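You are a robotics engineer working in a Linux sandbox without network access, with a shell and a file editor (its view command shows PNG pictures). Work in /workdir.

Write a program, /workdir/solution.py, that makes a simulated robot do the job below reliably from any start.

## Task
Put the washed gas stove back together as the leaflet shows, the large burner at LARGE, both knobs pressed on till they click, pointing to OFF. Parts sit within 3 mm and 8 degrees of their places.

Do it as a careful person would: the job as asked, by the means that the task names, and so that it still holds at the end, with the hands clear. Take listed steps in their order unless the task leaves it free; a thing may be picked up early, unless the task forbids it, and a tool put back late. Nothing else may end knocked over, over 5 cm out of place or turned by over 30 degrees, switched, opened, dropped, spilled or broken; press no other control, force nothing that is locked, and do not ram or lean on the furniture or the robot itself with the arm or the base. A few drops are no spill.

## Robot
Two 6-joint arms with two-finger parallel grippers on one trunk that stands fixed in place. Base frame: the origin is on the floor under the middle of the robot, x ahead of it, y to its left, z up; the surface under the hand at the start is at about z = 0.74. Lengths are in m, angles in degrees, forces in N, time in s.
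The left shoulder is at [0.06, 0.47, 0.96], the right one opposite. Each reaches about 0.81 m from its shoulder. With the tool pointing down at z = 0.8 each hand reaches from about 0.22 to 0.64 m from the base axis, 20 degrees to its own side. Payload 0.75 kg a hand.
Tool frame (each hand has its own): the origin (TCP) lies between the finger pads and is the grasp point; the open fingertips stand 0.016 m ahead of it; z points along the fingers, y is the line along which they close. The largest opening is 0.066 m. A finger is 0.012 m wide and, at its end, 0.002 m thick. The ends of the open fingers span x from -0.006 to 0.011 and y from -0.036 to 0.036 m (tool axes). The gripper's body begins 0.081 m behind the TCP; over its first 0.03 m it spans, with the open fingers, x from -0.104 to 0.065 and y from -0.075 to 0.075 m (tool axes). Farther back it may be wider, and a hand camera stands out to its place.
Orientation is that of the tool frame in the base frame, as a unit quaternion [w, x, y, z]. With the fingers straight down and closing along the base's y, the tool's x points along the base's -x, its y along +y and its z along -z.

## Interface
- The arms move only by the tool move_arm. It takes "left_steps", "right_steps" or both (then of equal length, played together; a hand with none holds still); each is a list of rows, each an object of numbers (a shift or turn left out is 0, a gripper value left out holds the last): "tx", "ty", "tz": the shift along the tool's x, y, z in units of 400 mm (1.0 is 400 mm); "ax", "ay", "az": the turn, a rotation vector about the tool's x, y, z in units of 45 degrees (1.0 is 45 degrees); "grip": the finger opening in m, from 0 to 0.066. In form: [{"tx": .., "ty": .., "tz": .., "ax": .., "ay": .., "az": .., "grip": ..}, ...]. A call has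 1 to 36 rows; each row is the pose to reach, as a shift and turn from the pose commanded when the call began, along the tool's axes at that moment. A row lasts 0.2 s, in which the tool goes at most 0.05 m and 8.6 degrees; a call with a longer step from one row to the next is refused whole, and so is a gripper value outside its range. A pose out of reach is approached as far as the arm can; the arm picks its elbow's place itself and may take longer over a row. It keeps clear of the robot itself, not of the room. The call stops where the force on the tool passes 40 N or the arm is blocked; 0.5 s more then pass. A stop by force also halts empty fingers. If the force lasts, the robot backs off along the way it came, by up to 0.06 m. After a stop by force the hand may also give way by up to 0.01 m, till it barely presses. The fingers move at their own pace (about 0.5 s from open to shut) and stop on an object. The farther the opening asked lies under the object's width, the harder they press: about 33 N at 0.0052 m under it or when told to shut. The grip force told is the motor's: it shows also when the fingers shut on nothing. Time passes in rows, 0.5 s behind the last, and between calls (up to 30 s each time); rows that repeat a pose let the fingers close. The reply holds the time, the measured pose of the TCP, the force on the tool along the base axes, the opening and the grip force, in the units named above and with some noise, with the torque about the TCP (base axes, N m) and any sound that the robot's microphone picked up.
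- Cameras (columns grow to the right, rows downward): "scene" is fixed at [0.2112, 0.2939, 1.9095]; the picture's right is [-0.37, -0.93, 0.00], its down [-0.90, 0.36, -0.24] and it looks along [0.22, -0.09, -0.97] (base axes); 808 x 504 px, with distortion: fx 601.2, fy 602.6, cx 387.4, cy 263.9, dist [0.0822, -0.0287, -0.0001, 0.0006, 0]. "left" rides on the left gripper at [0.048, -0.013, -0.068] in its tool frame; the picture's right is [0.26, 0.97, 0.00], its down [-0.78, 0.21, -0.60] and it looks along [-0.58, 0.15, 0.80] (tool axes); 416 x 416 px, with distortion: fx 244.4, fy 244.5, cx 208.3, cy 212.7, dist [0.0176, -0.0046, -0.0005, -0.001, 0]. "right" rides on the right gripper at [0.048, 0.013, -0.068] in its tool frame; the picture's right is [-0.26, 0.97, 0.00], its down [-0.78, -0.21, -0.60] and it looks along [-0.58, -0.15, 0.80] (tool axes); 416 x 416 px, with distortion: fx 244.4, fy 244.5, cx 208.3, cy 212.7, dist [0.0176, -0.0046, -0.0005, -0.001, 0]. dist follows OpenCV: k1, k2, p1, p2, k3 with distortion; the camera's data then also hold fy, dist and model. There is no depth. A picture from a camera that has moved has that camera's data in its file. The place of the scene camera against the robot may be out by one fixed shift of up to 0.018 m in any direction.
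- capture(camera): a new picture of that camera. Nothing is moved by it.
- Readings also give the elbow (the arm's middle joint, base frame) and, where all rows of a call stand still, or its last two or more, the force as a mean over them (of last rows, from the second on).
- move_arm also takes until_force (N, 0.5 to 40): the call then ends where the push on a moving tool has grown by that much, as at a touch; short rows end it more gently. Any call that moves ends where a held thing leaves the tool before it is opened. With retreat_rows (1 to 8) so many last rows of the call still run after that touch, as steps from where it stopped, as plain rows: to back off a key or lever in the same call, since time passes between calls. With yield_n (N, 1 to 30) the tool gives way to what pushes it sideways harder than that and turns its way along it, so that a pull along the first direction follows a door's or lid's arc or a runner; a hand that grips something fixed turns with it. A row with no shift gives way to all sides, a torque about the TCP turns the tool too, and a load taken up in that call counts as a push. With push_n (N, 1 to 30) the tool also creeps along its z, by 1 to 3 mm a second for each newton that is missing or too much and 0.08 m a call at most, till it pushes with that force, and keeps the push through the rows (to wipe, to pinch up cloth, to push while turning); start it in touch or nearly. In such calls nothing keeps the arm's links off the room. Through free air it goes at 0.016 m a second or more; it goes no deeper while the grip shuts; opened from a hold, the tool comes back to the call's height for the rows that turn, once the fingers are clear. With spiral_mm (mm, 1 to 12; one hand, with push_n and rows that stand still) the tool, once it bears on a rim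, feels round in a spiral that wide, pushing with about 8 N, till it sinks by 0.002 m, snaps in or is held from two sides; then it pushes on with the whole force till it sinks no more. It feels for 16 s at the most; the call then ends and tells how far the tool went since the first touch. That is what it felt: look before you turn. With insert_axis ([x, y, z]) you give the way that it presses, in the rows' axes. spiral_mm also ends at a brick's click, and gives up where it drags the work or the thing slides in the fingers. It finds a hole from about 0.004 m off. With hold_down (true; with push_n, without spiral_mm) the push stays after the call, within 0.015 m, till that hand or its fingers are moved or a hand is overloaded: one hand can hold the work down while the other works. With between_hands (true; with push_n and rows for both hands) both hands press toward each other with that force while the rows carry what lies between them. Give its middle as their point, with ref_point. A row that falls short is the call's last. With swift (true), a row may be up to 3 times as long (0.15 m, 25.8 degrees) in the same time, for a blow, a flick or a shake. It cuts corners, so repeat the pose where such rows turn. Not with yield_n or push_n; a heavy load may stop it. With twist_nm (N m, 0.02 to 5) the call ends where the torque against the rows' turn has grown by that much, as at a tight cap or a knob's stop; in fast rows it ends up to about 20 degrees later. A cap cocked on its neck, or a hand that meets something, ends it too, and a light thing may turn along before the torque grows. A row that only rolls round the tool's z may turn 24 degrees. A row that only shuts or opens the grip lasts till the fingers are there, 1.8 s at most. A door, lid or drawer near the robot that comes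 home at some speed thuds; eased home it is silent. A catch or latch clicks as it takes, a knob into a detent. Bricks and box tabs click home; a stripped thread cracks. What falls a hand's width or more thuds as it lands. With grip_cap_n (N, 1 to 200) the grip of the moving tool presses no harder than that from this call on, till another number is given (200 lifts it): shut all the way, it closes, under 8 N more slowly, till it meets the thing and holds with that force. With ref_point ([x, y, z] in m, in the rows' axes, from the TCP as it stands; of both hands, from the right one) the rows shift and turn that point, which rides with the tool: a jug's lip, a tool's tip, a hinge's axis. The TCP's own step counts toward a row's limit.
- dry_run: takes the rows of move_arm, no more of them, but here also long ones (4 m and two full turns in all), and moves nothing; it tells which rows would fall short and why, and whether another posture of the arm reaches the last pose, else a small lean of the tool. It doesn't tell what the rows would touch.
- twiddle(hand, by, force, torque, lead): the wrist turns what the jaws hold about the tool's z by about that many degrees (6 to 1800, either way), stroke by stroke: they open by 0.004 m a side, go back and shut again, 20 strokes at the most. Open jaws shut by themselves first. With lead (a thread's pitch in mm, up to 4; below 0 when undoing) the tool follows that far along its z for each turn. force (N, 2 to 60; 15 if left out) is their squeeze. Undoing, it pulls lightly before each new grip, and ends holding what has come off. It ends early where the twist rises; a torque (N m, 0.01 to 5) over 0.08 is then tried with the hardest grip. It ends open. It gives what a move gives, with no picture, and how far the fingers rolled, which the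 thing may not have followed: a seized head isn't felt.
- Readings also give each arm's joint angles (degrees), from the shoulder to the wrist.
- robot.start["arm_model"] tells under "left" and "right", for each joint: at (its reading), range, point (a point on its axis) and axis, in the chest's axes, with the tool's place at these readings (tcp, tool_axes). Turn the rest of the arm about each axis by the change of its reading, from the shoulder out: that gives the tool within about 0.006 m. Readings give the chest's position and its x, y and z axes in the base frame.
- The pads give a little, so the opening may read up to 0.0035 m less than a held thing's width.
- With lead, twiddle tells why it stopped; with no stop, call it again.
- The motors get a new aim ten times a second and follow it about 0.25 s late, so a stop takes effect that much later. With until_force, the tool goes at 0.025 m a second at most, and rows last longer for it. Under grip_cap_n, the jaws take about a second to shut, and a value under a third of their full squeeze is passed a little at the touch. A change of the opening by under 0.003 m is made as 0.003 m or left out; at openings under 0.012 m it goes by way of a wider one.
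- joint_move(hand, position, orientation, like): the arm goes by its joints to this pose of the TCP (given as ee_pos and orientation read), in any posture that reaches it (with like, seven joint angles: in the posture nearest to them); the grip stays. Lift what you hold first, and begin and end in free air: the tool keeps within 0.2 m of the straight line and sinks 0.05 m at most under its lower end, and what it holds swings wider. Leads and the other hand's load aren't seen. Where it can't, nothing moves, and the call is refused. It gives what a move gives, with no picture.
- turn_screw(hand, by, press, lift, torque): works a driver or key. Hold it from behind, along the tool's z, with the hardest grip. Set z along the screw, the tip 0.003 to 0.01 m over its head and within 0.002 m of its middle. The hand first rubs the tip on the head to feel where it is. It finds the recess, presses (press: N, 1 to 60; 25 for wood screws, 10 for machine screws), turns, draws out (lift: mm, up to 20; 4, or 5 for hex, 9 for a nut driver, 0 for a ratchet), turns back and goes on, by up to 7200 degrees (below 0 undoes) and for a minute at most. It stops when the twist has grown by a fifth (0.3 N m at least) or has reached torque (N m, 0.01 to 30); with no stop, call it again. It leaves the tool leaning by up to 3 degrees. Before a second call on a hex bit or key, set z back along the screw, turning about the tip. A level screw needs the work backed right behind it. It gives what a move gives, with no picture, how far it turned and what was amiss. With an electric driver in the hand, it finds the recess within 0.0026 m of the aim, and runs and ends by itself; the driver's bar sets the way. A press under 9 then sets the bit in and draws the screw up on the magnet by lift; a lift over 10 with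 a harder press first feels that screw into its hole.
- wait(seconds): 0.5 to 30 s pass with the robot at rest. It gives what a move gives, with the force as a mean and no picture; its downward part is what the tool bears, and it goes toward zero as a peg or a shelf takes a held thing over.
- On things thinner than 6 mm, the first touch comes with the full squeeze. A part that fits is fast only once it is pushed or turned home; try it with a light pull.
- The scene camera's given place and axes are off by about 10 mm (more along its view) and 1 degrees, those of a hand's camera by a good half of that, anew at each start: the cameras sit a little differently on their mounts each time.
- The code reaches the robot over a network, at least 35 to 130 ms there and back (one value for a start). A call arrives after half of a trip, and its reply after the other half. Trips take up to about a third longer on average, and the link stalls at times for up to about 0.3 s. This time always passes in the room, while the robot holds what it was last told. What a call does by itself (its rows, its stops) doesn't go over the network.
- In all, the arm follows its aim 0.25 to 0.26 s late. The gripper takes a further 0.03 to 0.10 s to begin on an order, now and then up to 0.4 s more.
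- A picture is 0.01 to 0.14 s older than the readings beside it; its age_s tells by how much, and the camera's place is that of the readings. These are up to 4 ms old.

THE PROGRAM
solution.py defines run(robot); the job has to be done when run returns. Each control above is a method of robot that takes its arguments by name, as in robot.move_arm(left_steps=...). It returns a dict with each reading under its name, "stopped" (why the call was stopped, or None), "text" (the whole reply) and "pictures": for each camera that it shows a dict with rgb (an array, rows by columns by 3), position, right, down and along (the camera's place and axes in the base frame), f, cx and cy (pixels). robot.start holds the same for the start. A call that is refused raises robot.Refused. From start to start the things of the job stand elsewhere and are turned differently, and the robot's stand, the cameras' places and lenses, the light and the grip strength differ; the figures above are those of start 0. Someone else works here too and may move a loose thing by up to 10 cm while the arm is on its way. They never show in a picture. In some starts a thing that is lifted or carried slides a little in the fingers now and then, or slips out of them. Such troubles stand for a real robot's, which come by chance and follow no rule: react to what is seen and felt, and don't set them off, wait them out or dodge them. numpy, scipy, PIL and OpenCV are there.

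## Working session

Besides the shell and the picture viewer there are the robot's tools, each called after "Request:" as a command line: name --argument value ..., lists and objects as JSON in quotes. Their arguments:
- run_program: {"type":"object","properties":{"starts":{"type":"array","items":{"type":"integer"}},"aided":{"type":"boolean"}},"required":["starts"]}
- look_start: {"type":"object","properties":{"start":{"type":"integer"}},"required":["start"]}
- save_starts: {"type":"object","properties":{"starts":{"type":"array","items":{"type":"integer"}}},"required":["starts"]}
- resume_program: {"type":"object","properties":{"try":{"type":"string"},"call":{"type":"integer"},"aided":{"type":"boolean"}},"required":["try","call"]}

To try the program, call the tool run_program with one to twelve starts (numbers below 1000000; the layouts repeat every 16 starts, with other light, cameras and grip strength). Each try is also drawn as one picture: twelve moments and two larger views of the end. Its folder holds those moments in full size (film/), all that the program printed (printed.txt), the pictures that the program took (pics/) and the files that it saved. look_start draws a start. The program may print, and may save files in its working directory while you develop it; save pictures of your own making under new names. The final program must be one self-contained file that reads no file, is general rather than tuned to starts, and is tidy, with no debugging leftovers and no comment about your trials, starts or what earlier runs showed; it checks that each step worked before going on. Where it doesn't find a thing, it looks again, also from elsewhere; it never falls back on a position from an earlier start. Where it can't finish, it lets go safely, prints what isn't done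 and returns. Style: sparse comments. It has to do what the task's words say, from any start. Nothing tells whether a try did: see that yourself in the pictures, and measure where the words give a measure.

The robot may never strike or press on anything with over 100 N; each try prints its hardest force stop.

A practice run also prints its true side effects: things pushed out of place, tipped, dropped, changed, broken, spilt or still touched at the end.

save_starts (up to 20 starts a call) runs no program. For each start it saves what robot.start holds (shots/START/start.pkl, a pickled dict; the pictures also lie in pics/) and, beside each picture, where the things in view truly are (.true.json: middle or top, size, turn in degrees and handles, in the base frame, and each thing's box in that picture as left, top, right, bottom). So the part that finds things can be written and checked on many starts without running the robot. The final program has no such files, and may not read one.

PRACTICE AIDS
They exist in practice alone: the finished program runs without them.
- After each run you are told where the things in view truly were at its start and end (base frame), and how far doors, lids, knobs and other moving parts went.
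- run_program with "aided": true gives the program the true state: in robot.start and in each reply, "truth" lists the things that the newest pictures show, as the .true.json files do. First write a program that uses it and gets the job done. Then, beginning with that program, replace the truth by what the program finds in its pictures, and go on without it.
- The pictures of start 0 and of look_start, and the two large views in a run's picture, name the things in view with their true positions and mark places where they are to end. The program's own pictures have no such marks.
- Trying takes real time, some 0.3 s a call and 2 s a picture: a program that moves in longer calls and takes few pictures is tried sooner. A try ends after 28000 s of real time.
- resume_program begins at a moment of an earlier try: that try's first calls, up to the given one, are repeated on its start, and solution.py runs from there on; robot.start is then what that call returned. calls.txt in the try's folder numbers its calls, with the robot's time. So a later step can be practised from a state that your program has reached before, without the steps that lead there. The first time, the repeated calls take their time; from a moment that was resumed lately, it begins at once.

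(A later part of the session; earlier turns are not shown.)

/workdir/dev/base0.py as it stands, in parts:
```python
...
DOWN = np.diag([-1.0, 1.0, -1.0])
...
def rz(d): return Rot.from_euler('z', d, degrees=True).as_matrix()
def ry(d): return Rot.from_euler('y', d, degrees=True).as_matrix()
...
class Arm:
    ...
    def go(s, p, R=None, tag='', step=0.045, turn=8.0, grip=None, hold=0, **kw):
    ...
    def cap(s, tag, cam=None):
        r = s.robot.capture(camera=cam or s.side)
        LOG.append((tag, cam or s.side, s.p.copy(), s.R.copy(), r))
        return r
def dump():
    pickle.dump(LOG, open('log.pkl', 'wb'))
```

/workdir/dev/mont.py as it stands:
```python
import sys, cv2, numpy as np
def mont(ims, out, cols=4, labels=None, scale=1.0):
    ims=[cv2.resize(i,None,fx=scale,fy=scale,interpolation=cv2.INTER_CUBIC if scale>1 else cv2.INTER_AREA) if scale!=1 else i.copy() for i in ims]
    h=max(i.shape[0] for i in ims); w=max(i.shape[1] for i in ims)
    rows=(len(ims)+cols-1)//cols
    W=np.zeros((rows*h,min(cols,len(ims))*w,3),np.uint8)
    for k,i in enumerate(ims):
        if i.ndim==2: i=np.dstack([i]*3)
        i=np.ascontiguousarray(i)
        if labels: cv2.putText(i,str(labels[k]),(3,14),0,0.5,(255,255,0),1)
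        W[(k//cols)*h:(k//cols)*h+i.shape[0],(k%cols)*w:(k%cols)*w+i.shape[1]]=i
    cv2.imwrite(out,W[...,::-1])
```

View /workdir/tmp/a.png

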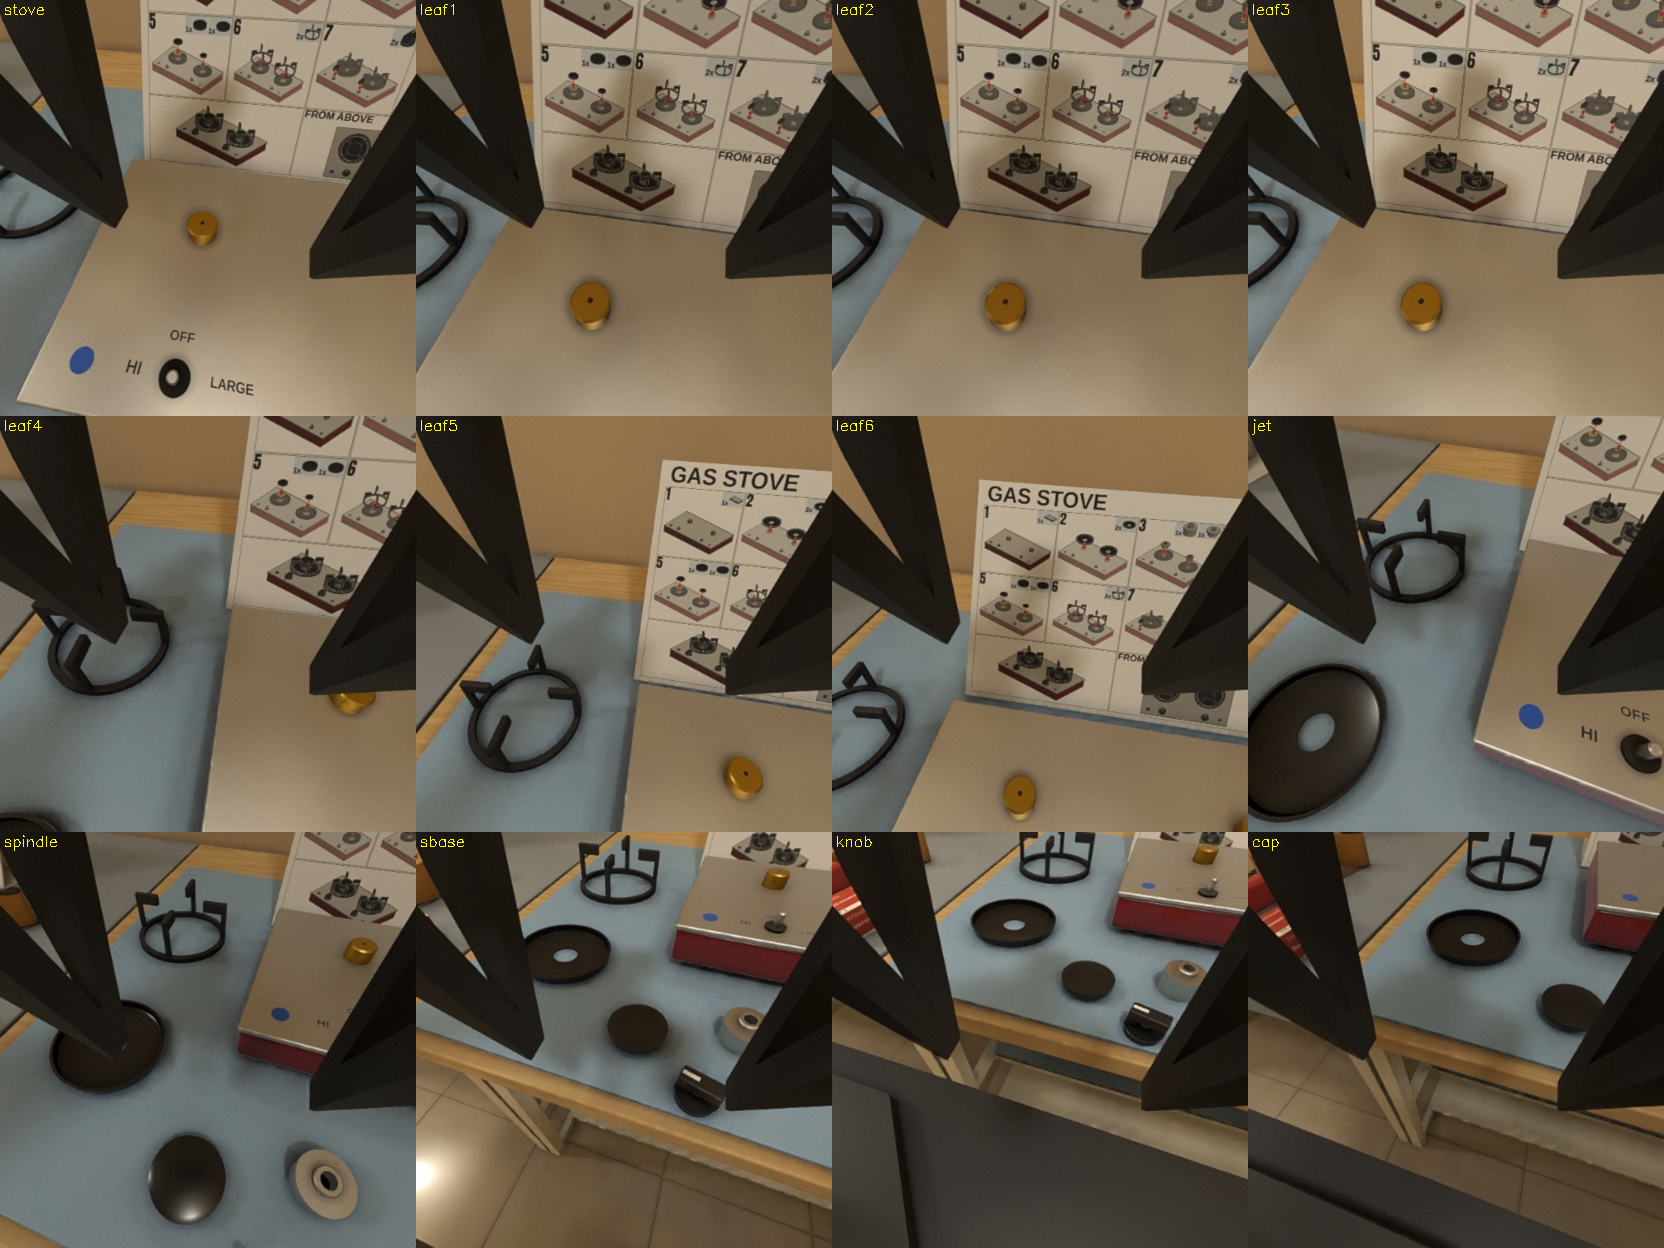

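```bash
cd /workdir; python3 -c "
import pickle,sys
L=pickle.load(open('runs/003_start0/log.pkl','rb'))
for t,s,p,R,r in L[1:10]:
    if 'clock' in r: print(t,r['left_ee_pos'],r['left_joint angles'], [l for l in r['text'].split('\n') if not l.startswith(('left_','right_','chest','clock'))])
print(L[2][4]['taken'], L[2][4]['truth'].keys() if isinstance(L[2][4]['truth'],dict) else L[2][4]['truth'][:2])
"
cat > dev/geo.py <<'EOF'
import numpy as np, cv2, pickle, json
def K(p): return np.array([[p['f'],0,p['cx']],[0,p['fy'],p['cy']],[0,0,1.]])
def Rc(p): return np.stack([p['right'],p['down'],p['along']],1)
def ray(p,uv):
    n=cv2.undistortPoints(np.array(uv,float).reshape(-1,1,2),K(p),np.array(p['dist'],float)).reshape(-1,2)
    return np.c_[n,np.ones(len(n))]@Rc(p).T
def onz(p,uv,z):
    d=ray(p,uv); return p['position']+d*((z-p['position'][2])/d[:,2])[:,None]
def proj(p,X):
    c=(np.array(X,float).reshape(-1,3)-p['position'])@Rc(p)
    return cv2.projectPoints(c,np.zeros(3),np.zeros(3),K(p),np.array(p['dist'],float))[0].reshape(-1,2)
def truth(s):
    T={}
    for c in ['scene','left','right']:
        for t in json.load(open(f'/workdir/shots/{s}/pics/000_{c}.true.json'))['things']:
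            T[(t['name'],tuple(t['centre']))]=t
    return list(T.values())
def start(s): return pickle.load(open(f'/workdir/shots/{s}/start.pkl','rb'))
EOF
cat > tmp/t.py <<'EOF'
import sys; sys.path.insert(0,'dev')
from geo import *; from mont import mont
ims=[]
for s in range(16):
    p=start(s)['pictures']['scene']; st=[t for t in truth(s) if 'gas stove' in t['name']][0]
    a=np.radians(st['yaw']); ex=np.array([np.cos(a),np.sin(a),0]); ey=np.array([-np.sin(a),np.cos(a),0])
    u,v=np.meshgrid(np.arange(-210,210)*1e-3,np.arange(130,-130,-1)*1e-3)
    X=np.array(st['centre'])*[1,1,0]+[0,0,0.80]+u[...,None]*ex+v[...,None]*ey
    m=proj(p,X).reshape(*u.shape,2).astype(np.float32)
    ims.append(cv2.remap(p['rgb'],m,None,cv2.INTER_CUBIC))
mont(ims,'tmp/a.png',4,list(range(16)))
EOF
python3 tmp/t.py
```

```text
stove [0.5494, 0.2507, 0.9512] [24.1, 39.6, 0.0, 50.8, 0.1, 89.8, 23.8] ["left joints allow a turn about the tool's z of: [200.0, -150.0]"]
leaf1 [0.6107, 0.2426, 0.939] [23.2, 60.1, 0.0, 14.5, -2.3, 100.7, 22.6] ['left hand out of reach, approached as far as the arm can: row 2 (row 2: the arm is stretched; short by 0.012 m and 1.0 degrees)', "left joints allow a turn about the tool's z of: [190.0, -150.0]"]
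leaf2 [0.6109, 0.2427, 0.938] [23.2, 61.0, 0.0, 12.9, -2.3, 101.4, 22.6] ['left hand out of reach, approached as far as the arm can: row 1 (row 1: the arm is stretched; short by 0.04 m and 3.0 degrees)', "left joints allow a turn about the tool's z of: [190.0, -150.0]"]
leaf3 [0.611, 0.2425, 0.9371] [23.2, 61.2, 0.0, 12.7, -2.3, 101.4, 22.6] ['left hand out of reach, approached as far as the arm can: row 1 (row 1: the arm is stretched; short by 0.022 m and 2.0 degrees)', "left joints allow a turn about the tool's z of: [190.0, -150.0]"]
leaf4 [0.5672, 0.377, 0.9368] [10.8, 30.8, 0.0, 69.1, -1.2, 75.8, 11.2] ["left joints allow a turn about the tool's z of: [180.0, -160.0]"]
 [{'name': 'table-top gas stove', 'centre': [0.597, 0.169, 0.782], 'size': [0.404, 0.245, 0.072], 'yaw': -91.0, 'tilt': 0, 'foot_top_z': [0.746, 0.818]}, {'name': 'drip pan', 'centre': [0.454, 0.502, 0.752], 'size': [0.119, 0.119, 0.012], 'yaw': -171.0, 'tilt': 0, 'foot_top_z': [0.746, 0.758]}]
```

View /workdir/tmp/a.png

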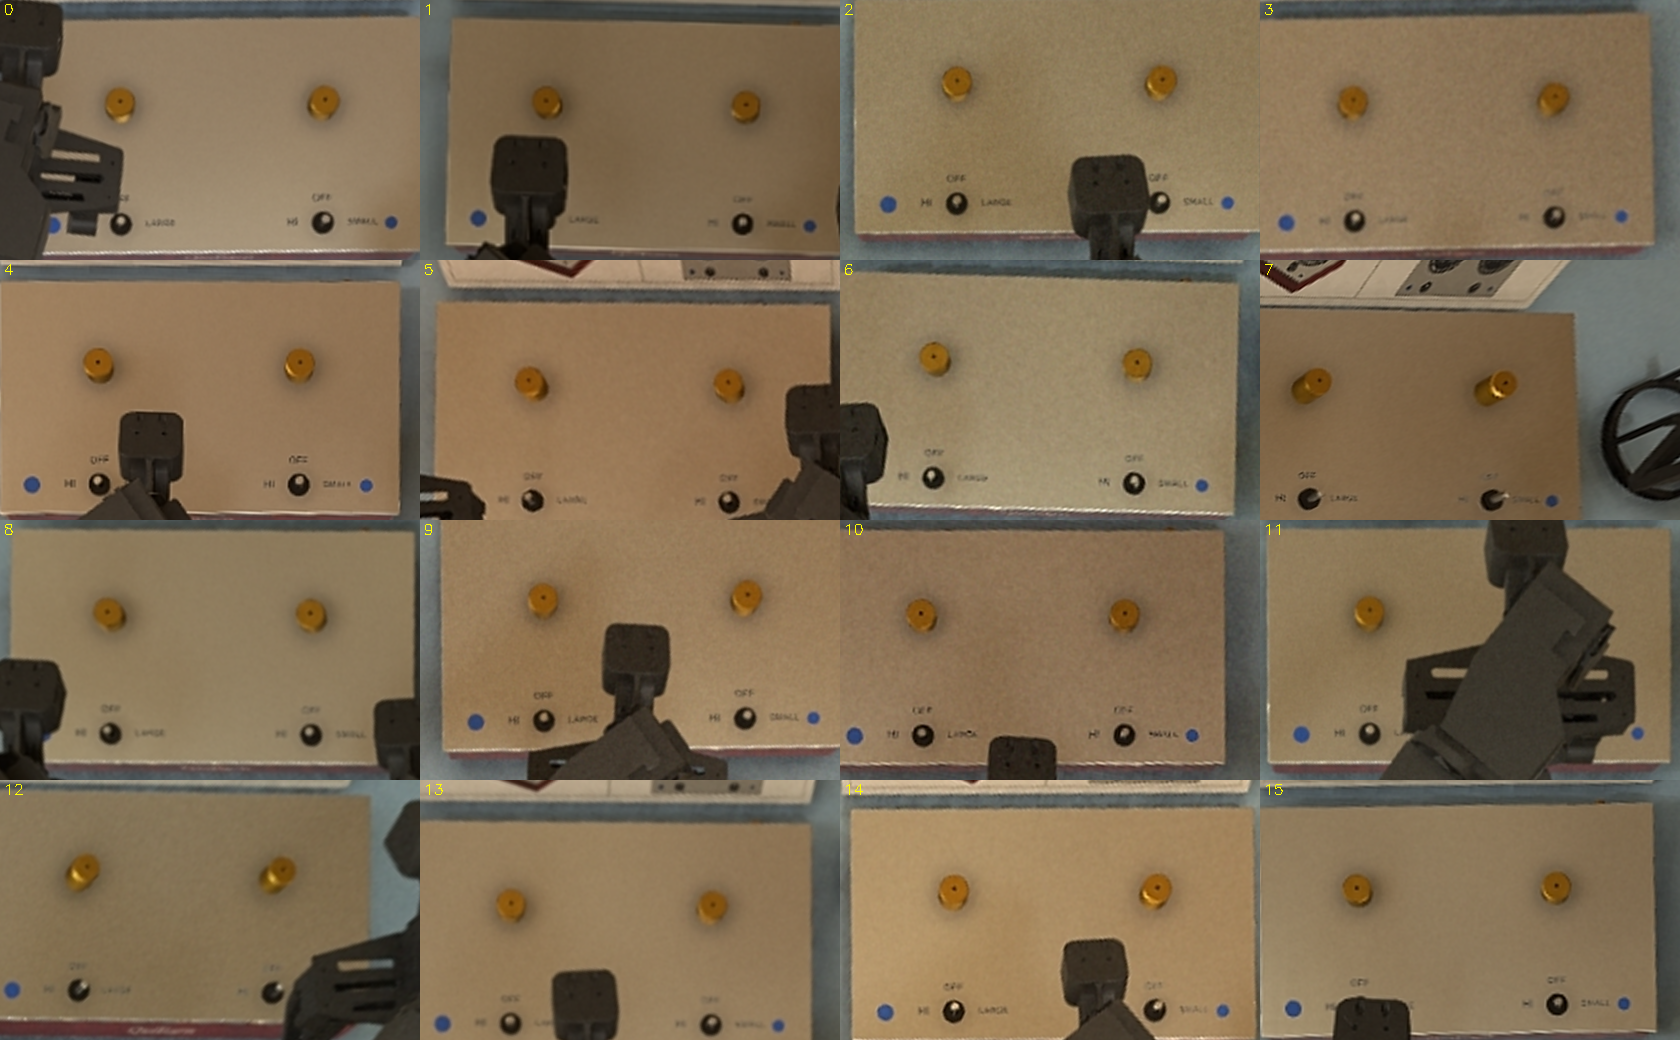

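```bash
cd /workdir; cat >> dev/base0.py <<'EOF'
SH = {'left': np.array([0.06, 0.47, 0.96]), 'right': np.array([0.06, -0.47, 0.96])}
def ori(az, tilt): return rz(az) @ ry(-tilt) @ DOWN
def azi(side, p): return np.degrees(np.arctan2(p[1] - SH[side][1], p[0] - SH[side][0]))
def stretch(side, p, R): return np.linalg.norm(np.array(p) - 0.2 * R[:, 2] - SH[side])
def view(A, tag, tgt, back, tilt, daz=0, up=0.0):
    R = ori(azi(A.side, tgt) + daz, tilt)
    p = np.array(tgt) - R @ np.array([-0.58, 0.15 if A.side == 'left' else -0.15, 0.80]) * back + [0, 0, up]
    print('stretch', stretch(A.side, p, R))
    if stretch(A.side, p, R) > 0.602: return
    A.go(p, R, tag, hold=1); A.cap(tag)
EOF
cat dev/base0.py - > solution.py <<'EOF'

def run(robot):
    L, R = Arm(robot, 'left'), Arm(robot, 'right')
    T = {}
    for t in robot.start['truth']: T.setdefault(t['name'], []).append(np.array(t['centre']))
    print(T)
    try:
        R.go([0.30, -0.35, 1.0], DOWN, 'park')
        S = T['table-top gas stove'][0]
        view(L, 'above', S + [0.16, -0.10, 0.03], 0.07, 25)
        view(L, 'above2', S + [0.16, -0.10, 0.03], 0.03, 35, 10, 0.02)
        view(L, 'final', S + [0.16, 0.10, 0.03], 0.03, 25, 10, 0.02)
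        view(L, 'six', S + [0.21, 0.04, 0.11], 0.05, 35, 10, 0.0)
        view(L, 'three', S + [0.25, -0.05, 0.17], 0.06, 45, 10, 0.0)
        view(L, 'jet', S + [0.03, 0.10, 0.03], 0.04, 10)
        view(L, 'jetlow', S + [0.03, 0.10, 0.03], 0.03, 30, 0, 0.01)
        view(L, 'spin', S + [-0.09, 0.10, 0.03], 0.03, -20)
        view(L, 'spin0', S + [-0.09, 0.10, 0.03], 0.025, 0)
        view(L, 'spinlow', S + [-0.09, 0.10, 0.03], 0.02, 30, 0, 0.01)
        L.go(L.p + [0, 0, 0.05])
        view(L, 'spinR', S + [-0.09, -0.10, 0.03], 0.03, 0)
        L.go(L.p + [0, 0, 0.05])
        for n in ['small burner base', 'stove knob', 'large burner cap', 'large burner base', 'large flame ring', 'small flame ring', 'small burner cap', 'drip pan']:
            c = min(T[n], key=lambda c: np.linalg.norm(c - SH['left']))
            view(L, n, c, 0.05, -20 if stretch('left', c, ori(azi('left', c), -20)) < 0.58 else 5, 0, 0.005)
            view(L, n + ' low', c, 0.04, 30, 0, 0.02)
            L.go(L.p + [0, 0, 0.06])
        c = max(T['pan support'], key=lambda c: c[1])
        L.go(L.p + [0, 0, 0.06])
        view(L, 'sup', c, 0.11, 0)
        view(L, 'suplow', c, 0.11, 30, 0, 0.02)
        L.go(L.p + [0, 0, 0.06])
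        p0 = S + [0.0, -0.10, 0.12]; R0 = ori(azi('left', p0), 35)
        L.go(p0, R0, 'far', hold=2)
        for ax in range(3):
            for d in [1, 2, 3, 4, 5, 6, 5, 4, 3, 2, 1, 0, -1, -2, -3, 0]:
                p = p0.copy(); p[ax] += d * 1e-3
                L.go(p, R0, f'step{ax} {d}')
    finally:
        dump()
EOF
```

```text
(no output)
```

Request:
run_program --starts '[11]' --aided true

```text
start 11: the program ran to its end; ended at 115 s after 116 calls; force stops 4, the hardest at 47 N; side effects: none; picture: runs/004_start11/film.png
truly, at the start (base frame, m): table-top gas stove middle [0.547, 0.205, 0.782], turned -90.0 degrees; drip pan middle [0.405, 0.505, 0.752], turned -90.0 degrees; large burner base middle [0.37, 0.039, 0.761], turned -90.0 degrees; large flame ring middle [0.375, 0.222, 0.752], turned -86.0 degrees; large burner cap middle [0.377, 0.339, 0.754], turned -94.0 degrees; pan support middle [0.608, 0.599, 0.776], turned 89.0 degrees; drip pan middle [0.375, -0.149, 0.752], turned -100.0 degrees; small burner base middle [0.292, 0.492, 0.761], turned 4.0 degrees; small flame ring middle [0.284, 0.218, 0.752], turned -108.0 degrees; small burner cap middle [0.38, -0.035, 0.754], turned 116.0 degrees; pan support middle [0.656, -0.157, 0.776], turned -55.0 degrees; stove knob middle [0.277, 0.409, 0.758], turned -85.0 degrees; stove knob middle [0.304, 0.125, 0.758], turned -147.0 degrees; blue work board middle [0.572, 0.206, 0.743], turned -90.0 degrees
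truly, at the end (base frame, m): table-top gas stove middle [0.547, 0.205, 0.782], turned -90.0 degrees; drip pan middle [0.405, 0.505, 0.752], turned -90.0 degrees; large burner base middle [0.37, 0.039, 0.761], turned -90.0 degrees; large flame ring middle [0.397, 0.139, 0.752], turned -94.0 degrees; pan support middle [0.608, 0.599, 0.776], turned 89.0 degrees; drip pan middle [0.375, -0.149, 0.752], turned -100.0 degrees; small burner base middle [0.292, 0.492, 0.761], turned 4.0 degrees; small flame ring middle [0.284, 0.218, 0.752], turned -108.0 degrees; small burner cap middle [0.38, -0.035, 0.754], turned 116.0 degrees; pan support middle [0.656, -0.157, 0.776], turned -55.0 degrees; stove knob middle [0.304, 0.125, 0.758], turned -147.0 degrees; blue work board middle [0.572, 0.205, 0.743], turned -90.0 degrees; leaflet middle [0.795, 0.207, 0.879], turned -90.0 degrees
truly, parts that move: brown carton back wall turns from 90 (shut) to 0 (open) degrees: 178 at the start, 178 to 178 on the way, 178 at the end; brown carton back top flap turns from 90 (shut) to 0 (open) degrees: 0 at the start, 0 to 0 on the way, 0 at the end
 -74.8] [ 3.6 19.7 10.7] F [0.7, -0.4, -0.1] w 0.066 None []
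step1 -1 left t 99.3 cmd [0.547 0.104 0.902] err [ -0.3 119.7 -74.5] [ 3.7 19.6 10.7] F [-1.7, 0.5, -0.4] w 0.066 None []
step1 -2 left t 100.2 cmd [0.547 0.103 0.902] err [ -0.3 120.7 -74.3] [ 3.7 19.6 10.8] F [-0.9, 1.6, -1.1] w 0.066 None []
step1 -3 left t 101.0 cmd [0.547 0.102 0.902] err [  1.1 121.  -72.9] [ 3.6 19.5 10.8] F [-1.9, 0.3, -1.1] w 0.066 None []
step1 0 left t 101.8 cmd [0.547 0.105 0.902] err [  1.2 117.9 -72.7] [ 3.6 19.5 10.8] F [0.0, -1.6, -0.2] w 0.066 None []
step2 1 left t 102.6 cmd [0.547 0.105 0.903] err [  1.2 117.9 -73.7] [ 3.6 19.4 10.8] F [0.5, 0.7, -0.4] w 0.066 None []
step2 2 left t 103.5 cmd [0.547 0.105 0.904] err [  0.8 118.  -74.7] [ 3.7 19.6 10.8] F [0.8, 0.0, -0.3] w 0.066 None []
step2 3 left t 104.3 cmd [0.547 0.105 0.905] err [  0.2 118.4 -75.3] [ 3.7 19.7 10.8] F [-0.3, 0.9, -0.8] w 0.066 None []
step2 4 left t 105.1 cmd [0.547 0.105 0.906] err [  0.  118.5 -76.1] [ 3.7 19.8 10.8] F [-0.1, 1.2, -0.2] w 0.066 None []
step2 5 left t 105.9 cmd [0.547 0.105 0.907] err [  1.  117.9 -76. ] [ 3.6 19.6 10.6] F [-1.7, 0.3, -1.2] w 0.066 None []
step2 6 left t 106.7 cmd [0.547 0.105 0.908] err [  0.9 117.9 -76.6] [ 3.7 19.7 10.7] F [-1.0, 1.0, -0.5] w 0.066 None []
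step2 5 left t 107.6 cmd [0.547 0.105 0.907] err [  0.9 118.  -75.1] [ 3.7 19.7 10.7] F [-1.5, -0.5, 0.8] w 0.066 None []
step2 4 left t 108.4 cmd [0.547 0.105 0.906] err [  1.1 117.9 -74. ] [ 3.7 19.7 10.7] F [-0.8, -0.2, -0.3] w 0.066 None []
step2 3 left t 109.2 cmd [0.547 0.105 0.905] err [  2.  117.5 -72.8] [ 3.5 19.4 10.7] F [0.8, -0.9, 0.1] w 0.066 None []
step2 2 left t 110.0 cmd [0.547 0.105 0.904] err [  2.6 117.2 -71.3] [ 3.4 19.2 10.7] F [0.5, 0.2, -0.8] w 0.066 None []
step2 1 left t 110.9 cmd [0.547 0.105 0.903] err [  2.6 117.2 -70.3] [ 3.4 19.2 10.7] F [-0.2, 0.0, 0.6] w 0.066 None []
step2 0 left t 111.7 cmd [0.547 0.105 0.902] err [  3.5 117.1 -70. ] [ 3.4 19.  10.8] F [0.7, -1.8, 1.3] w 0.066 None []
step2 -1 left t 112.5 cmd [0.547 0.105 0.901] err [  3.5 117.1 -69.1] [ 3.4 19.  10.8] F [1.6, -1.3, 0.4] w 0.066 None []
step2 -2 left t 113.3 cmd [0.547 0.105 0.9  ] err [  3.3 117.2 -68.6] [ 3.3 18.9 10.9] F [0.9, -1.2, -0.8] w 0.066 None []
step2 -3 left t 114.2 cmd [0.547 0.105 0.899] err [  3.3 117.4 -68.3] [ 3.3 18.9 10.9] F [0.9, -0.5, 1.1] w 0.066 None []
step2 0 left t 115.0 cmd [0.547 0.105 0.902] err [  1.7 117.6 -71.6] [ 3.5 19.2 10.9] F [-0.6, -0.5, -0.6] w 0.066 None []
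```

Request:
save_starts --starts '[16,19,35,23]'

```text
shots/16: start.pkl, pics/000_scene.true.json, pics/000_right.true.json, pics/000_left.true.json
shots/19: start.pkl, pics/000_scene.true.json, pics/000_right.true.json, pics/000_left.true.json
shots/35: start.pkl, pics/000_scene.true.json, pics/000_right.true.json, pics/000_left.true.json
shots/23: start.pkl, pics/000_scene.true.json, pics/000_right.true.json, pics/000_left.true.json
```

```bash
cd /workdir; grep -v "^stretch" runs/004_start11/printed.txt | sed -n 2,42p | cut -c1-150 | sed 's/ w 0.06[0-9]*//; s/left t//'; python3 -c "
import pickle,sys
sys.path.insert(0,'dev')
from mont import mont
from geo import *
L=pickle.load(open('runs/004_start11/log.pkl','rb'))
P=[(t,r['pictures']['left']['rgb']) for t,s,p,R,r in L if 'left' in r['pictures']]
print(len(P))
mont([p[::-1,::-1] for t,p in P[:12]],'tmp/a.png',4,[t for t,p in P])
for s in (0,16,3,19,35,7,23):
    print(s,[t['centre'] for t in truth(s) if t['name'] in ('table-top gas stove','small burner cap')], start(s)['pictures']['scene']['position'], start(s)['left_ee_pos'])
"
```

```text
park right t 2.0 cmd [ 0.3  -0.35  1.  ] err [-1.7  0.6 -2.1] [ 0.7 -0.2  0. ] F [1.3, 0.8, 0.1] None []
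above  4.7 cmd [0.6492 0.1256 0.8456] err [ 6.  -8.8 58. ] [-2.6 -3.8  0.3] F [-8.3, 4.7, 5.1] None []
final  6.5 cmd [0.6808 0.3025 0.8464] err [ -0.5   0.7 -13.2] [-0.1  1.6 -0.3] F [4.6, -1.1, -0.5] None []
six  7.9 cmd [0.7097 0.244  0.9081] err [ 2.3 -1.  -0. ] [-0.1  0.6 -0.1] F [-4.8, 1.5, -0.6] None []
jet  9.8 cmd [0.5481 0.3079 0.8395] err [-0.7 -1.5 -8.7] [-0.1  0.8  0.2] F [1.9, -1.1, -0.2] None []
jetlow  11.4 cmd [0.5498 0.3089 0.8341] err [-1.1 -2.6 -8. ] [ 0.1  1.2 -0.2] F [2.0, -1.0, -0.7] None []
spin  13.8 cmd [0.4478 0.304  0.8405] err [0.1 1.1 1.7] [-0.3 -0.   0.5] F [-2.5, 0.6, 0.5] None []
spin0  15.3 cmd [0.4422 0.3071 0.832 ] err [ 0.2  1.1 -4.1] [0.1 0.7 0.4] F [2.7, -1.2, -0.6] None []
spinlow  17.0 cmd [0.4392 0.3092 0.8301] err [ 1.  -0.3 -4.4] [0.1 0.7 0.1] F [1.7, -0.3, -0.7] None []
  18.2 cmd [0.4392 0.3092 0.8801] err [-3.1  1.2 -6.6] [ 0.1  0.9 -0. ] F [-0.6, 0.6, -0.8] None []
spinR  20.0 cmd [0.4411 0.1135 0.836 ] err [-1.6  0.2  1.5] [ 0.3 -0.2  0.4] F [-2.0, 1.8, 1.3] None []
  21.1 cmd [0.4411 0.1135 0.886 ] err [ -3.1   1.5 -13.2] [1.2 1.  0.2] F [0.2, -0.2, -0.6] None []
small burner base  24.0 cmd [0.2792 0.4833 0.8135] err [ 3.3 -3.9  2.4] [-0.7  0.3  0.1] F [1.2, 0.5, -1.2] None []
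small burner base low  26.2 cmd [0.2566 0.4826 0.7971] err [ 4.5 -3.2  4.4] [-1.2  2.5  0.5] F [0.3, 1.4, 1.3] None []
  27.5 cmd [0.2566 0.4826 0.8571] err [ -0.3  -3.5 -41.7] [-1.4  3.3 -0. ] F [0.4, -0.8, -2.0] None []
stove knob  30.0 cmd [0.2619 0.4055 0.8105] err [ -0.8  -1.8 -38.9] [-1.2  2.5  0.4] F [-1.1, 1.1, 1.6] None []
stove knob low  31.7 cmd [0.2406 0.413  0.7941] err [ 10.7  -7.1 -28.7] [ 3.8 21.4 -0.3] F [-4.9, 0.6, 23.9] None []
  32.9 cmd [0.2406 0.413  0.8541] err [ 25.4 -10.7 -39. ] [ 4.5 22.1 -1.1] F [0.1, 0.1, -0.7] None []
large burner cap  34.7 cmd [0.3616 0.3373 0.8065] err [-35.   27.2 -39.4] [-1.6  3.7  2.9] F [-2.9, 2.4, 4.6] stopped in row 6 (left han
large burner cap low  36.6 cmd [0.3414 0.3472 0.7901] err [-26.   21.1 -23.2] [ 4.7 21.6  2.1] F [-1.2, 1.3, 1.0] stopped in row 6 (left
  37.8 cmd [0.3414 0.3472 0.8501] err [ -6.2  14.5 -34.2] [ 5.2 22.7  2.1] F [-0.4, -0.1, -0.7] None []
large burner base  40.1 cmd [0.345  0.0609 0.8033] err [ 10.8  54.9 -22.6] [ 4.8 19.3  8.1] F [-0.2, 2.1, 0.8] stopped in row 8 (left ha
large burner base low  41.9 cmd [0.3441 0.0648 0.7971] err [ 10.6  53.5 -12. ] [ 4.4 19.8  8.4] F [-6.0, 8.2, 18.7] None []
  43.1 cmd [0.3441 0.0648 0.8571] err [ 25.2  52.5 -36.3] [ 5.8 20.2  7.5] F [-0.8, -0.8, -0.6] None []
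large flame ring  45.3 cmd [0.3597 0.2245 0.8045] err [-8.8 50.6 -9.8] [ 4.2 19.4  7.6] F [-1.1, -0.1, 0.1] None []
large flame ring low  47.6 cmd [0.3429 0.2396 0.7881] err [-15.2  49.9  -3.5] [ 4.7 19.8  8.1] F [1.0, -0.7, -1.2] None []
  48.8 cmd [0.3429 0.2396 0.8481] err [  0.1  47.  -10.2] [ 5.2 20.3  7.5] F [-0.7, -0.5, -1.5] None []
small flame ring  51.0 cmd [0.2694 0.2232 0.8045] err [-2.  40.6 21.2] [ 4.6 19.1  8.3] F [-1.6, 1.0, 1.7] None []
small flame ring low  53.4 cmd [0.2555 0.241  0.7881] err [-9.4 36.6 27.6] [ 4.6 19.6  7.6] F [0.9, -1.2, -1.1] None []
  54.5 cmd [0.2555 0.241  0.8481] err [ 5.  38.6 20.5] [ 5.1 19.9  7.5] F [-0.9, 0.2, -0.2] None []
small burner cap  56.7 cmd [ 0.3563 -0.0117  0.7963] err [ -0.5  81.  -16.2] [ 3.7 18.9 10.5] F [-0.8, -3.3, 3.2] stopped in row 8 (lef
small burner cap low  58.5 cmd [ 0.3556 -0.0077  0.7901] err [  1.2  85.9 -16.2] [ 3.8 19.1 11. ] F [1.3, -2.6, -0.2] None []
  59.6 cmd [ 0.3556 -0.0077  0.8501] err [ 13.   86.2 -24.6] [ 4.3 19.2 10.3] F [-0.8, -0.5, -0.7] None []
drip pan  62.8 cmd [0.3923 0.4962 0.8045] err [-88.9  77.2  19.1] [ 1.7 18.4 10.3] F [-1.4, 0.6, -0.2] None []
drip pan low  65.2 cmd [0.3697 0.4954 0.7881] err [-87.7  73.7  25. ] [ 2.1 18.6 10.4] F [1.5, -0.4, -1.8] None []
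  66.3 cmd [0.3697 0.4954 0.8481] err [-74.8  73.   15.6] [ 1.9 19.3 11.1] F [-0.5, 0.0, -1.2] None []
  67.3 cmd [0.3697 0.4954 0.9081] err [-55.9  76.6  14.3] [ 1.9 19.5 11.1] F [0.4, -0.5, -1.4] None []
sup  69.2 cmd [0.5497 0.5683 0.864 ] err [-92.9 104.8 -29.1] [ 1.9 18.8 10.1] F [-3.7, -1.0, 0.1] None []
suplow  70.9 cmd [0.5152 0.5602 0.8403] err [-93.6  99.3 -24.9] [ 1.9 19.6 10.2] F [1.9, 1.0, -1.6] None []
  72.0 cmd [0.5152 0.5602 0.9003] err [-79.3  99.7 -34.3] [ 1.5 20.1 11.2] F [0.3, -0.5, -1.4] None []
far  75.3 cmd [0.547 0.105 0.902] err [  2.1 117.7 -65.2] [ 3.2 19.1 11.2] F [-2.7, 1.6, -0.1] None []
27
0 [[0.597, 0.169, 0.782], [0.32, 0.169, 0.754]] [0.2112 0.2939 1.9095] [0.4597, 0.352, 1.016]
16 [[0.597, 0.169, 0.782], [0.32, 0.169, 0.754]] [0.2085 0.1561 1.9184] [0.3116, 0.1677, 1.0686]
3 [[0.668, 0.147, 0.782], [0.462, -0.048, 0.754]] [0.1703 0.3896 2.2171] [0.267, 0.1135, 1.0664]
19 [[0.668, 0.147, 0.782], [0.462, -0.048, 0.754]] [0.295  0.1515 1.9087] [0.3123, 0.1681, 1.1095]
35 [[0.668, 0.147, 0.782], [0.462, -0.048, 0.754]] [0.3511 0.3464 1.8983] [0.321, 0.1495, 1.032]
7 [[0.56, 0.158, 0.782], [0.27, -0.064, 0.754]] [0.1476 0.9411 1.5258] [0.3539, 0.2669, 1.0963]
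23 [[0.56, 0.158, 0.782], [0.27, -0.064, 0.754]] [0.1935 0.1645 1.9383] [0.4011, 0.303, 1.0277]
```

View /workdir/tmp/a.png

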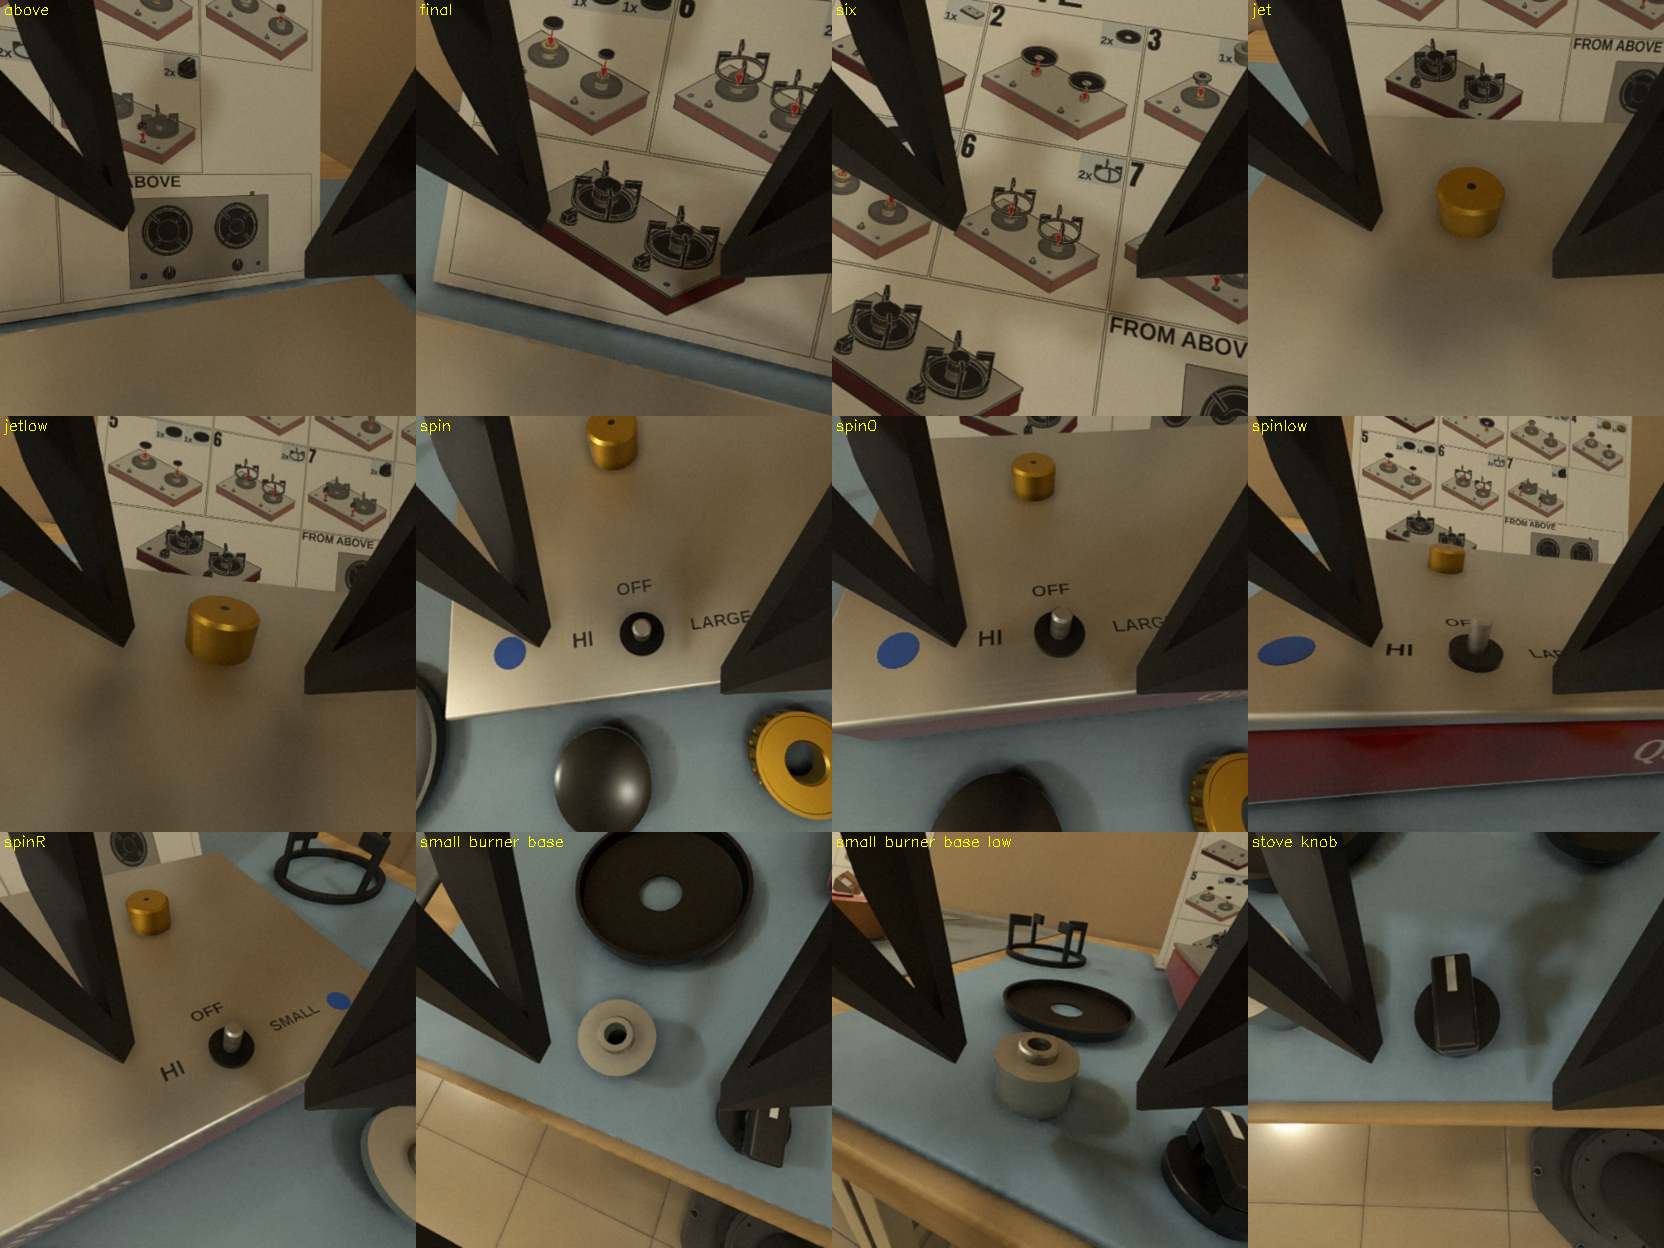

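```bash
cd /workdir; python3 -c "
import pickle,sys
sys.path.insert(0,'dev')
from mont import mont
L=pickle.load(open('runs/004_start11/log.pkl','rb'))
for t,s,p,R,r in L[1:46]:
    if 'clock' in r: print(t,r['clock'],r['left_joint angles'], [l for l in r['text'].split('\n') if not l.startswith(('left_','right_','chest','clock','left joints allow'))])
P=[(t,r['pictures']['left']['rgb']) for t,s,p,R,r in L if 'left' in r['pictures']]
mont([p[::-1,::-1] for t,p in P[12:]],'tmp/a.png',5,[t for t,p in P[12:]],0.8)
import numpy as np
X=[(t,np.array(r['left_ee_pos']),r['left_joint angles']) for t,s,p,R,r in L if t.startswith('step0') or t=='far']
for t,x,q in X: print(t,((x-X[0][1])*1e3).round(1),q)
" | cut -c1-420
```

```text
above 4.7 [30.8, 65.3, 0.0, 15.9, -0.5, 69.3, 1.8] []
final 6.5 [16.5, 52.6, 0.0, 52.5, -5.8, 51.9, 14.5] []
six 7.9 [21.3, 55.2, 0.0, 36.6, -9.0, 54.9, 16.3] []
jet 9.8 [18.5, 34.6, 0.0, 84.3, 0.1, 51.9, 1.0] []
jetlow 11.4 [18.6, 27.8, 0.0, 103.2, -0.1, 20.1, 0.7] []
spin 13.8 [22.8, 35.7, 0.0, 81.8, 0.5, 82.4, 0.5] []
spin0 15.3 [22.9, 24.4, 0.0, 102.7, 0.3, 53.6, 0.5] []
spinlow 17.0 [23.0, 14.1, 0.0, 128.0, -0.9, 8.7, 1.4] []
 18.2 [23.1, 6.2, 0.0, 126.6, -0.3, 18.2, 0.8] []
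spinR 20.0 [43.3, 41.0, 0.0, 70.6, -0.4, 68.5, 1.3] []
 21.1 [43.3, 39.2, 0.0, 66.7, -0.3, 75.7, 1.0] []
small burner base 24.0 [-3.5, 10.5, 0.0, 133.0, 1.5, 56.9, 0.7] []
small burner base low 26.2 [-1.4, -7.4, 0.0, 170.1, 7.0, -10.2, -2.5] ["left hand out of reach, approached as far as the arm can: row 7 (row 7: the arm would meet the robot's body; short by 0.002 m and 3.0 degrees)"]
 27.5 [-2.3, -15.3, 0.0, 169.9, 15.7, -1.3, -12.6] ["left hand out of reach, approached as far as the arm can: row 1 (row 1: the arm can't take that pose from this posture; short by 0.01 m and 0.0 degrees)"]
stove knob 30.0 [16.3, 18.7, 0.0, 134.7, 2.8, 48.7, -1.6] []
stove knob low 31.7 [16.7, 6.2, 0.0, 158.1, 14.5, 7.5, -13.0] ["left hand out of reach, approached as far as the arm can: row 5 (row 5: the arm would meet the robot's body; short by 0.003 m and 5.0 degrees)"]
 32.9 [16.6, -6.1, 0.0, 153.1, 4.1, 25.7, -3.5] []
large burner cap 34.7 [19.8, 27.9, 0.0, 117.3, 3.1, 57.8, -2.6] ['stops so far: 1, the hardest at 46 N', 'stopped in row 6 (left hand): the force on the tool passed its limit at 46 N (the readings are from after the stop); the commanded pose is now the measured one']
large burner cap low 36.6 [19.2, 13.1, 0.0, 143.2, 12.4, 16.0, -11.9] ["left hand out of reach, approached as far as the arm can: row 6 (row 6: the arm can't take that pose from this posture; short by 0.003 m and 6.0 degrees)", 'stops so far: 2, the hardest at 47 N', 'stopped in row 6 (left hand): the force on the tool passed its limit at 47 N (the readings are from after the stop); the commanded pose is now the meas
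 37.8 [19.1, 5.8, 0.0, 136.9, 6.8, 30.6, -6.0] ['stops so far: 2, the hardest at 47 N']
large burner base 40.1 [45.2, 43.0, 0.0, 80.6, 12.4, 68.2, -6.3] ['stops so far: 3, the hardest at 47 N', 'stopped in row 8 (left hand): the force on the tool passed its limit at 40 N (the readings are from after the stop); the commanded pose is now the measured one']
large burner base low 41.9 [45.0, 29.8, 0.0, 106.2, 22.4, 31.9, -15.5] ['stops so far: 3, the hardest at 47 N']
 43.1 [43.8, 27.3, 0.0, 101.3, 18.3, 40.3, -12.7] ['stops so far: 3, the hardest at 47 N']
large flame ring 45.3 [30.2, 41.9, 0.0, 88.4, 6.3, 88.4, -4.2] ['stops so far: 3, the hardest at 47 N']
large flame ring low 47.6 [29.8, 14.0, 0.0, 135.1, 19.2, 21.0, -15.8] ['stops so far: 3, the hardest at 47 N']
 48.8 [28.8, 6.8, 0.0, 129.8, 12.8, 33.8, -10.0] ['stops so far: 3, the hardest at 47 N']
far [0. 0. 0.] [24.4, 36.0, 0.0, 81.9, 9.4, 45.4, -4.7]
step0 1 [ 0.8 -0.7 -0.7] [24.4, 36.3, 0.0, 81.7, 9.5, 45.4, -4.8]
step0 2 [ 0.8 -0.8 -1.1] [24.4, 36.3, 0.0, 81.7, 9.5, 45.4, -4.9]
step0 3 [ 1.1 -1.1 -2.2] [24.4, 36.6, 0.0, 81.5, 9.5, 45.4, -5.0]
step0 4 [ 1.8 -1.3 -2. ] [24.4, 36.7, 0.0, 81.3, 9.5, 45.5, -5.0]
step0 5 [ 2.7 -1.6 -2.7] [24.4, 36.9, 0.0, 81.0, 9.5, 45.5, -5.1]
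step0 6 [ 3.7 -2.2 -2.2] [24.4, 37.0, 0.0, 80.7, 9.6, 45.7, -5.2]
step0 5 [ 3.8 -2.2 -2.6] [24.4, 37.1, 0.0, 80.7, 9.6, 45.7, -5.3]
step0 4 [ 3.9 -2.2 -2.7] [24.4, 37.1, 0.0, 80.6, 9.6, 45.7, -5.3]
step0 3 [ 4.6 -2.4 -2.7] [24.4, 37.1, 0.0, 80.6, 9.6, 45.5, -5.2]
step0 2 [ 3.6 -2.  -4.2] [24.4, 37.1, 0.0, 80.9, 9.6, 45.3, -5.2]
step0 1 [ 2.4 -1.4 -5.7] [24.4, 37.1, 0.0, 81.2, 9.6, 45.2, -5.2]
step0 0 [ 1.4 -0.9 -6.8] [24.4, 37.1, 0.0, 81.4, 9.6, 45.1, -5.2]
step0 -1 [ 0.1 -0.3 -8.2] [24.4, 37.1, 0.0, 81.7, 9.6, 45.1, -5.2]
step0 -2 [-0.2 -0.1 -9.2] [24.4, 37.1, 0.0, 81.9, 9.6, 44.9, -5.2]
step0 -3 [-1.2  0.3 -9.7] [24.4, 37.1, 0.0, 82.1, 9.6, 44.9, -5.2]
step0 0 [-1.3  0.3 -9.6] [24.4, 37.1, 0.0, 82.1, 9.6, 44.9, -5.2]
```

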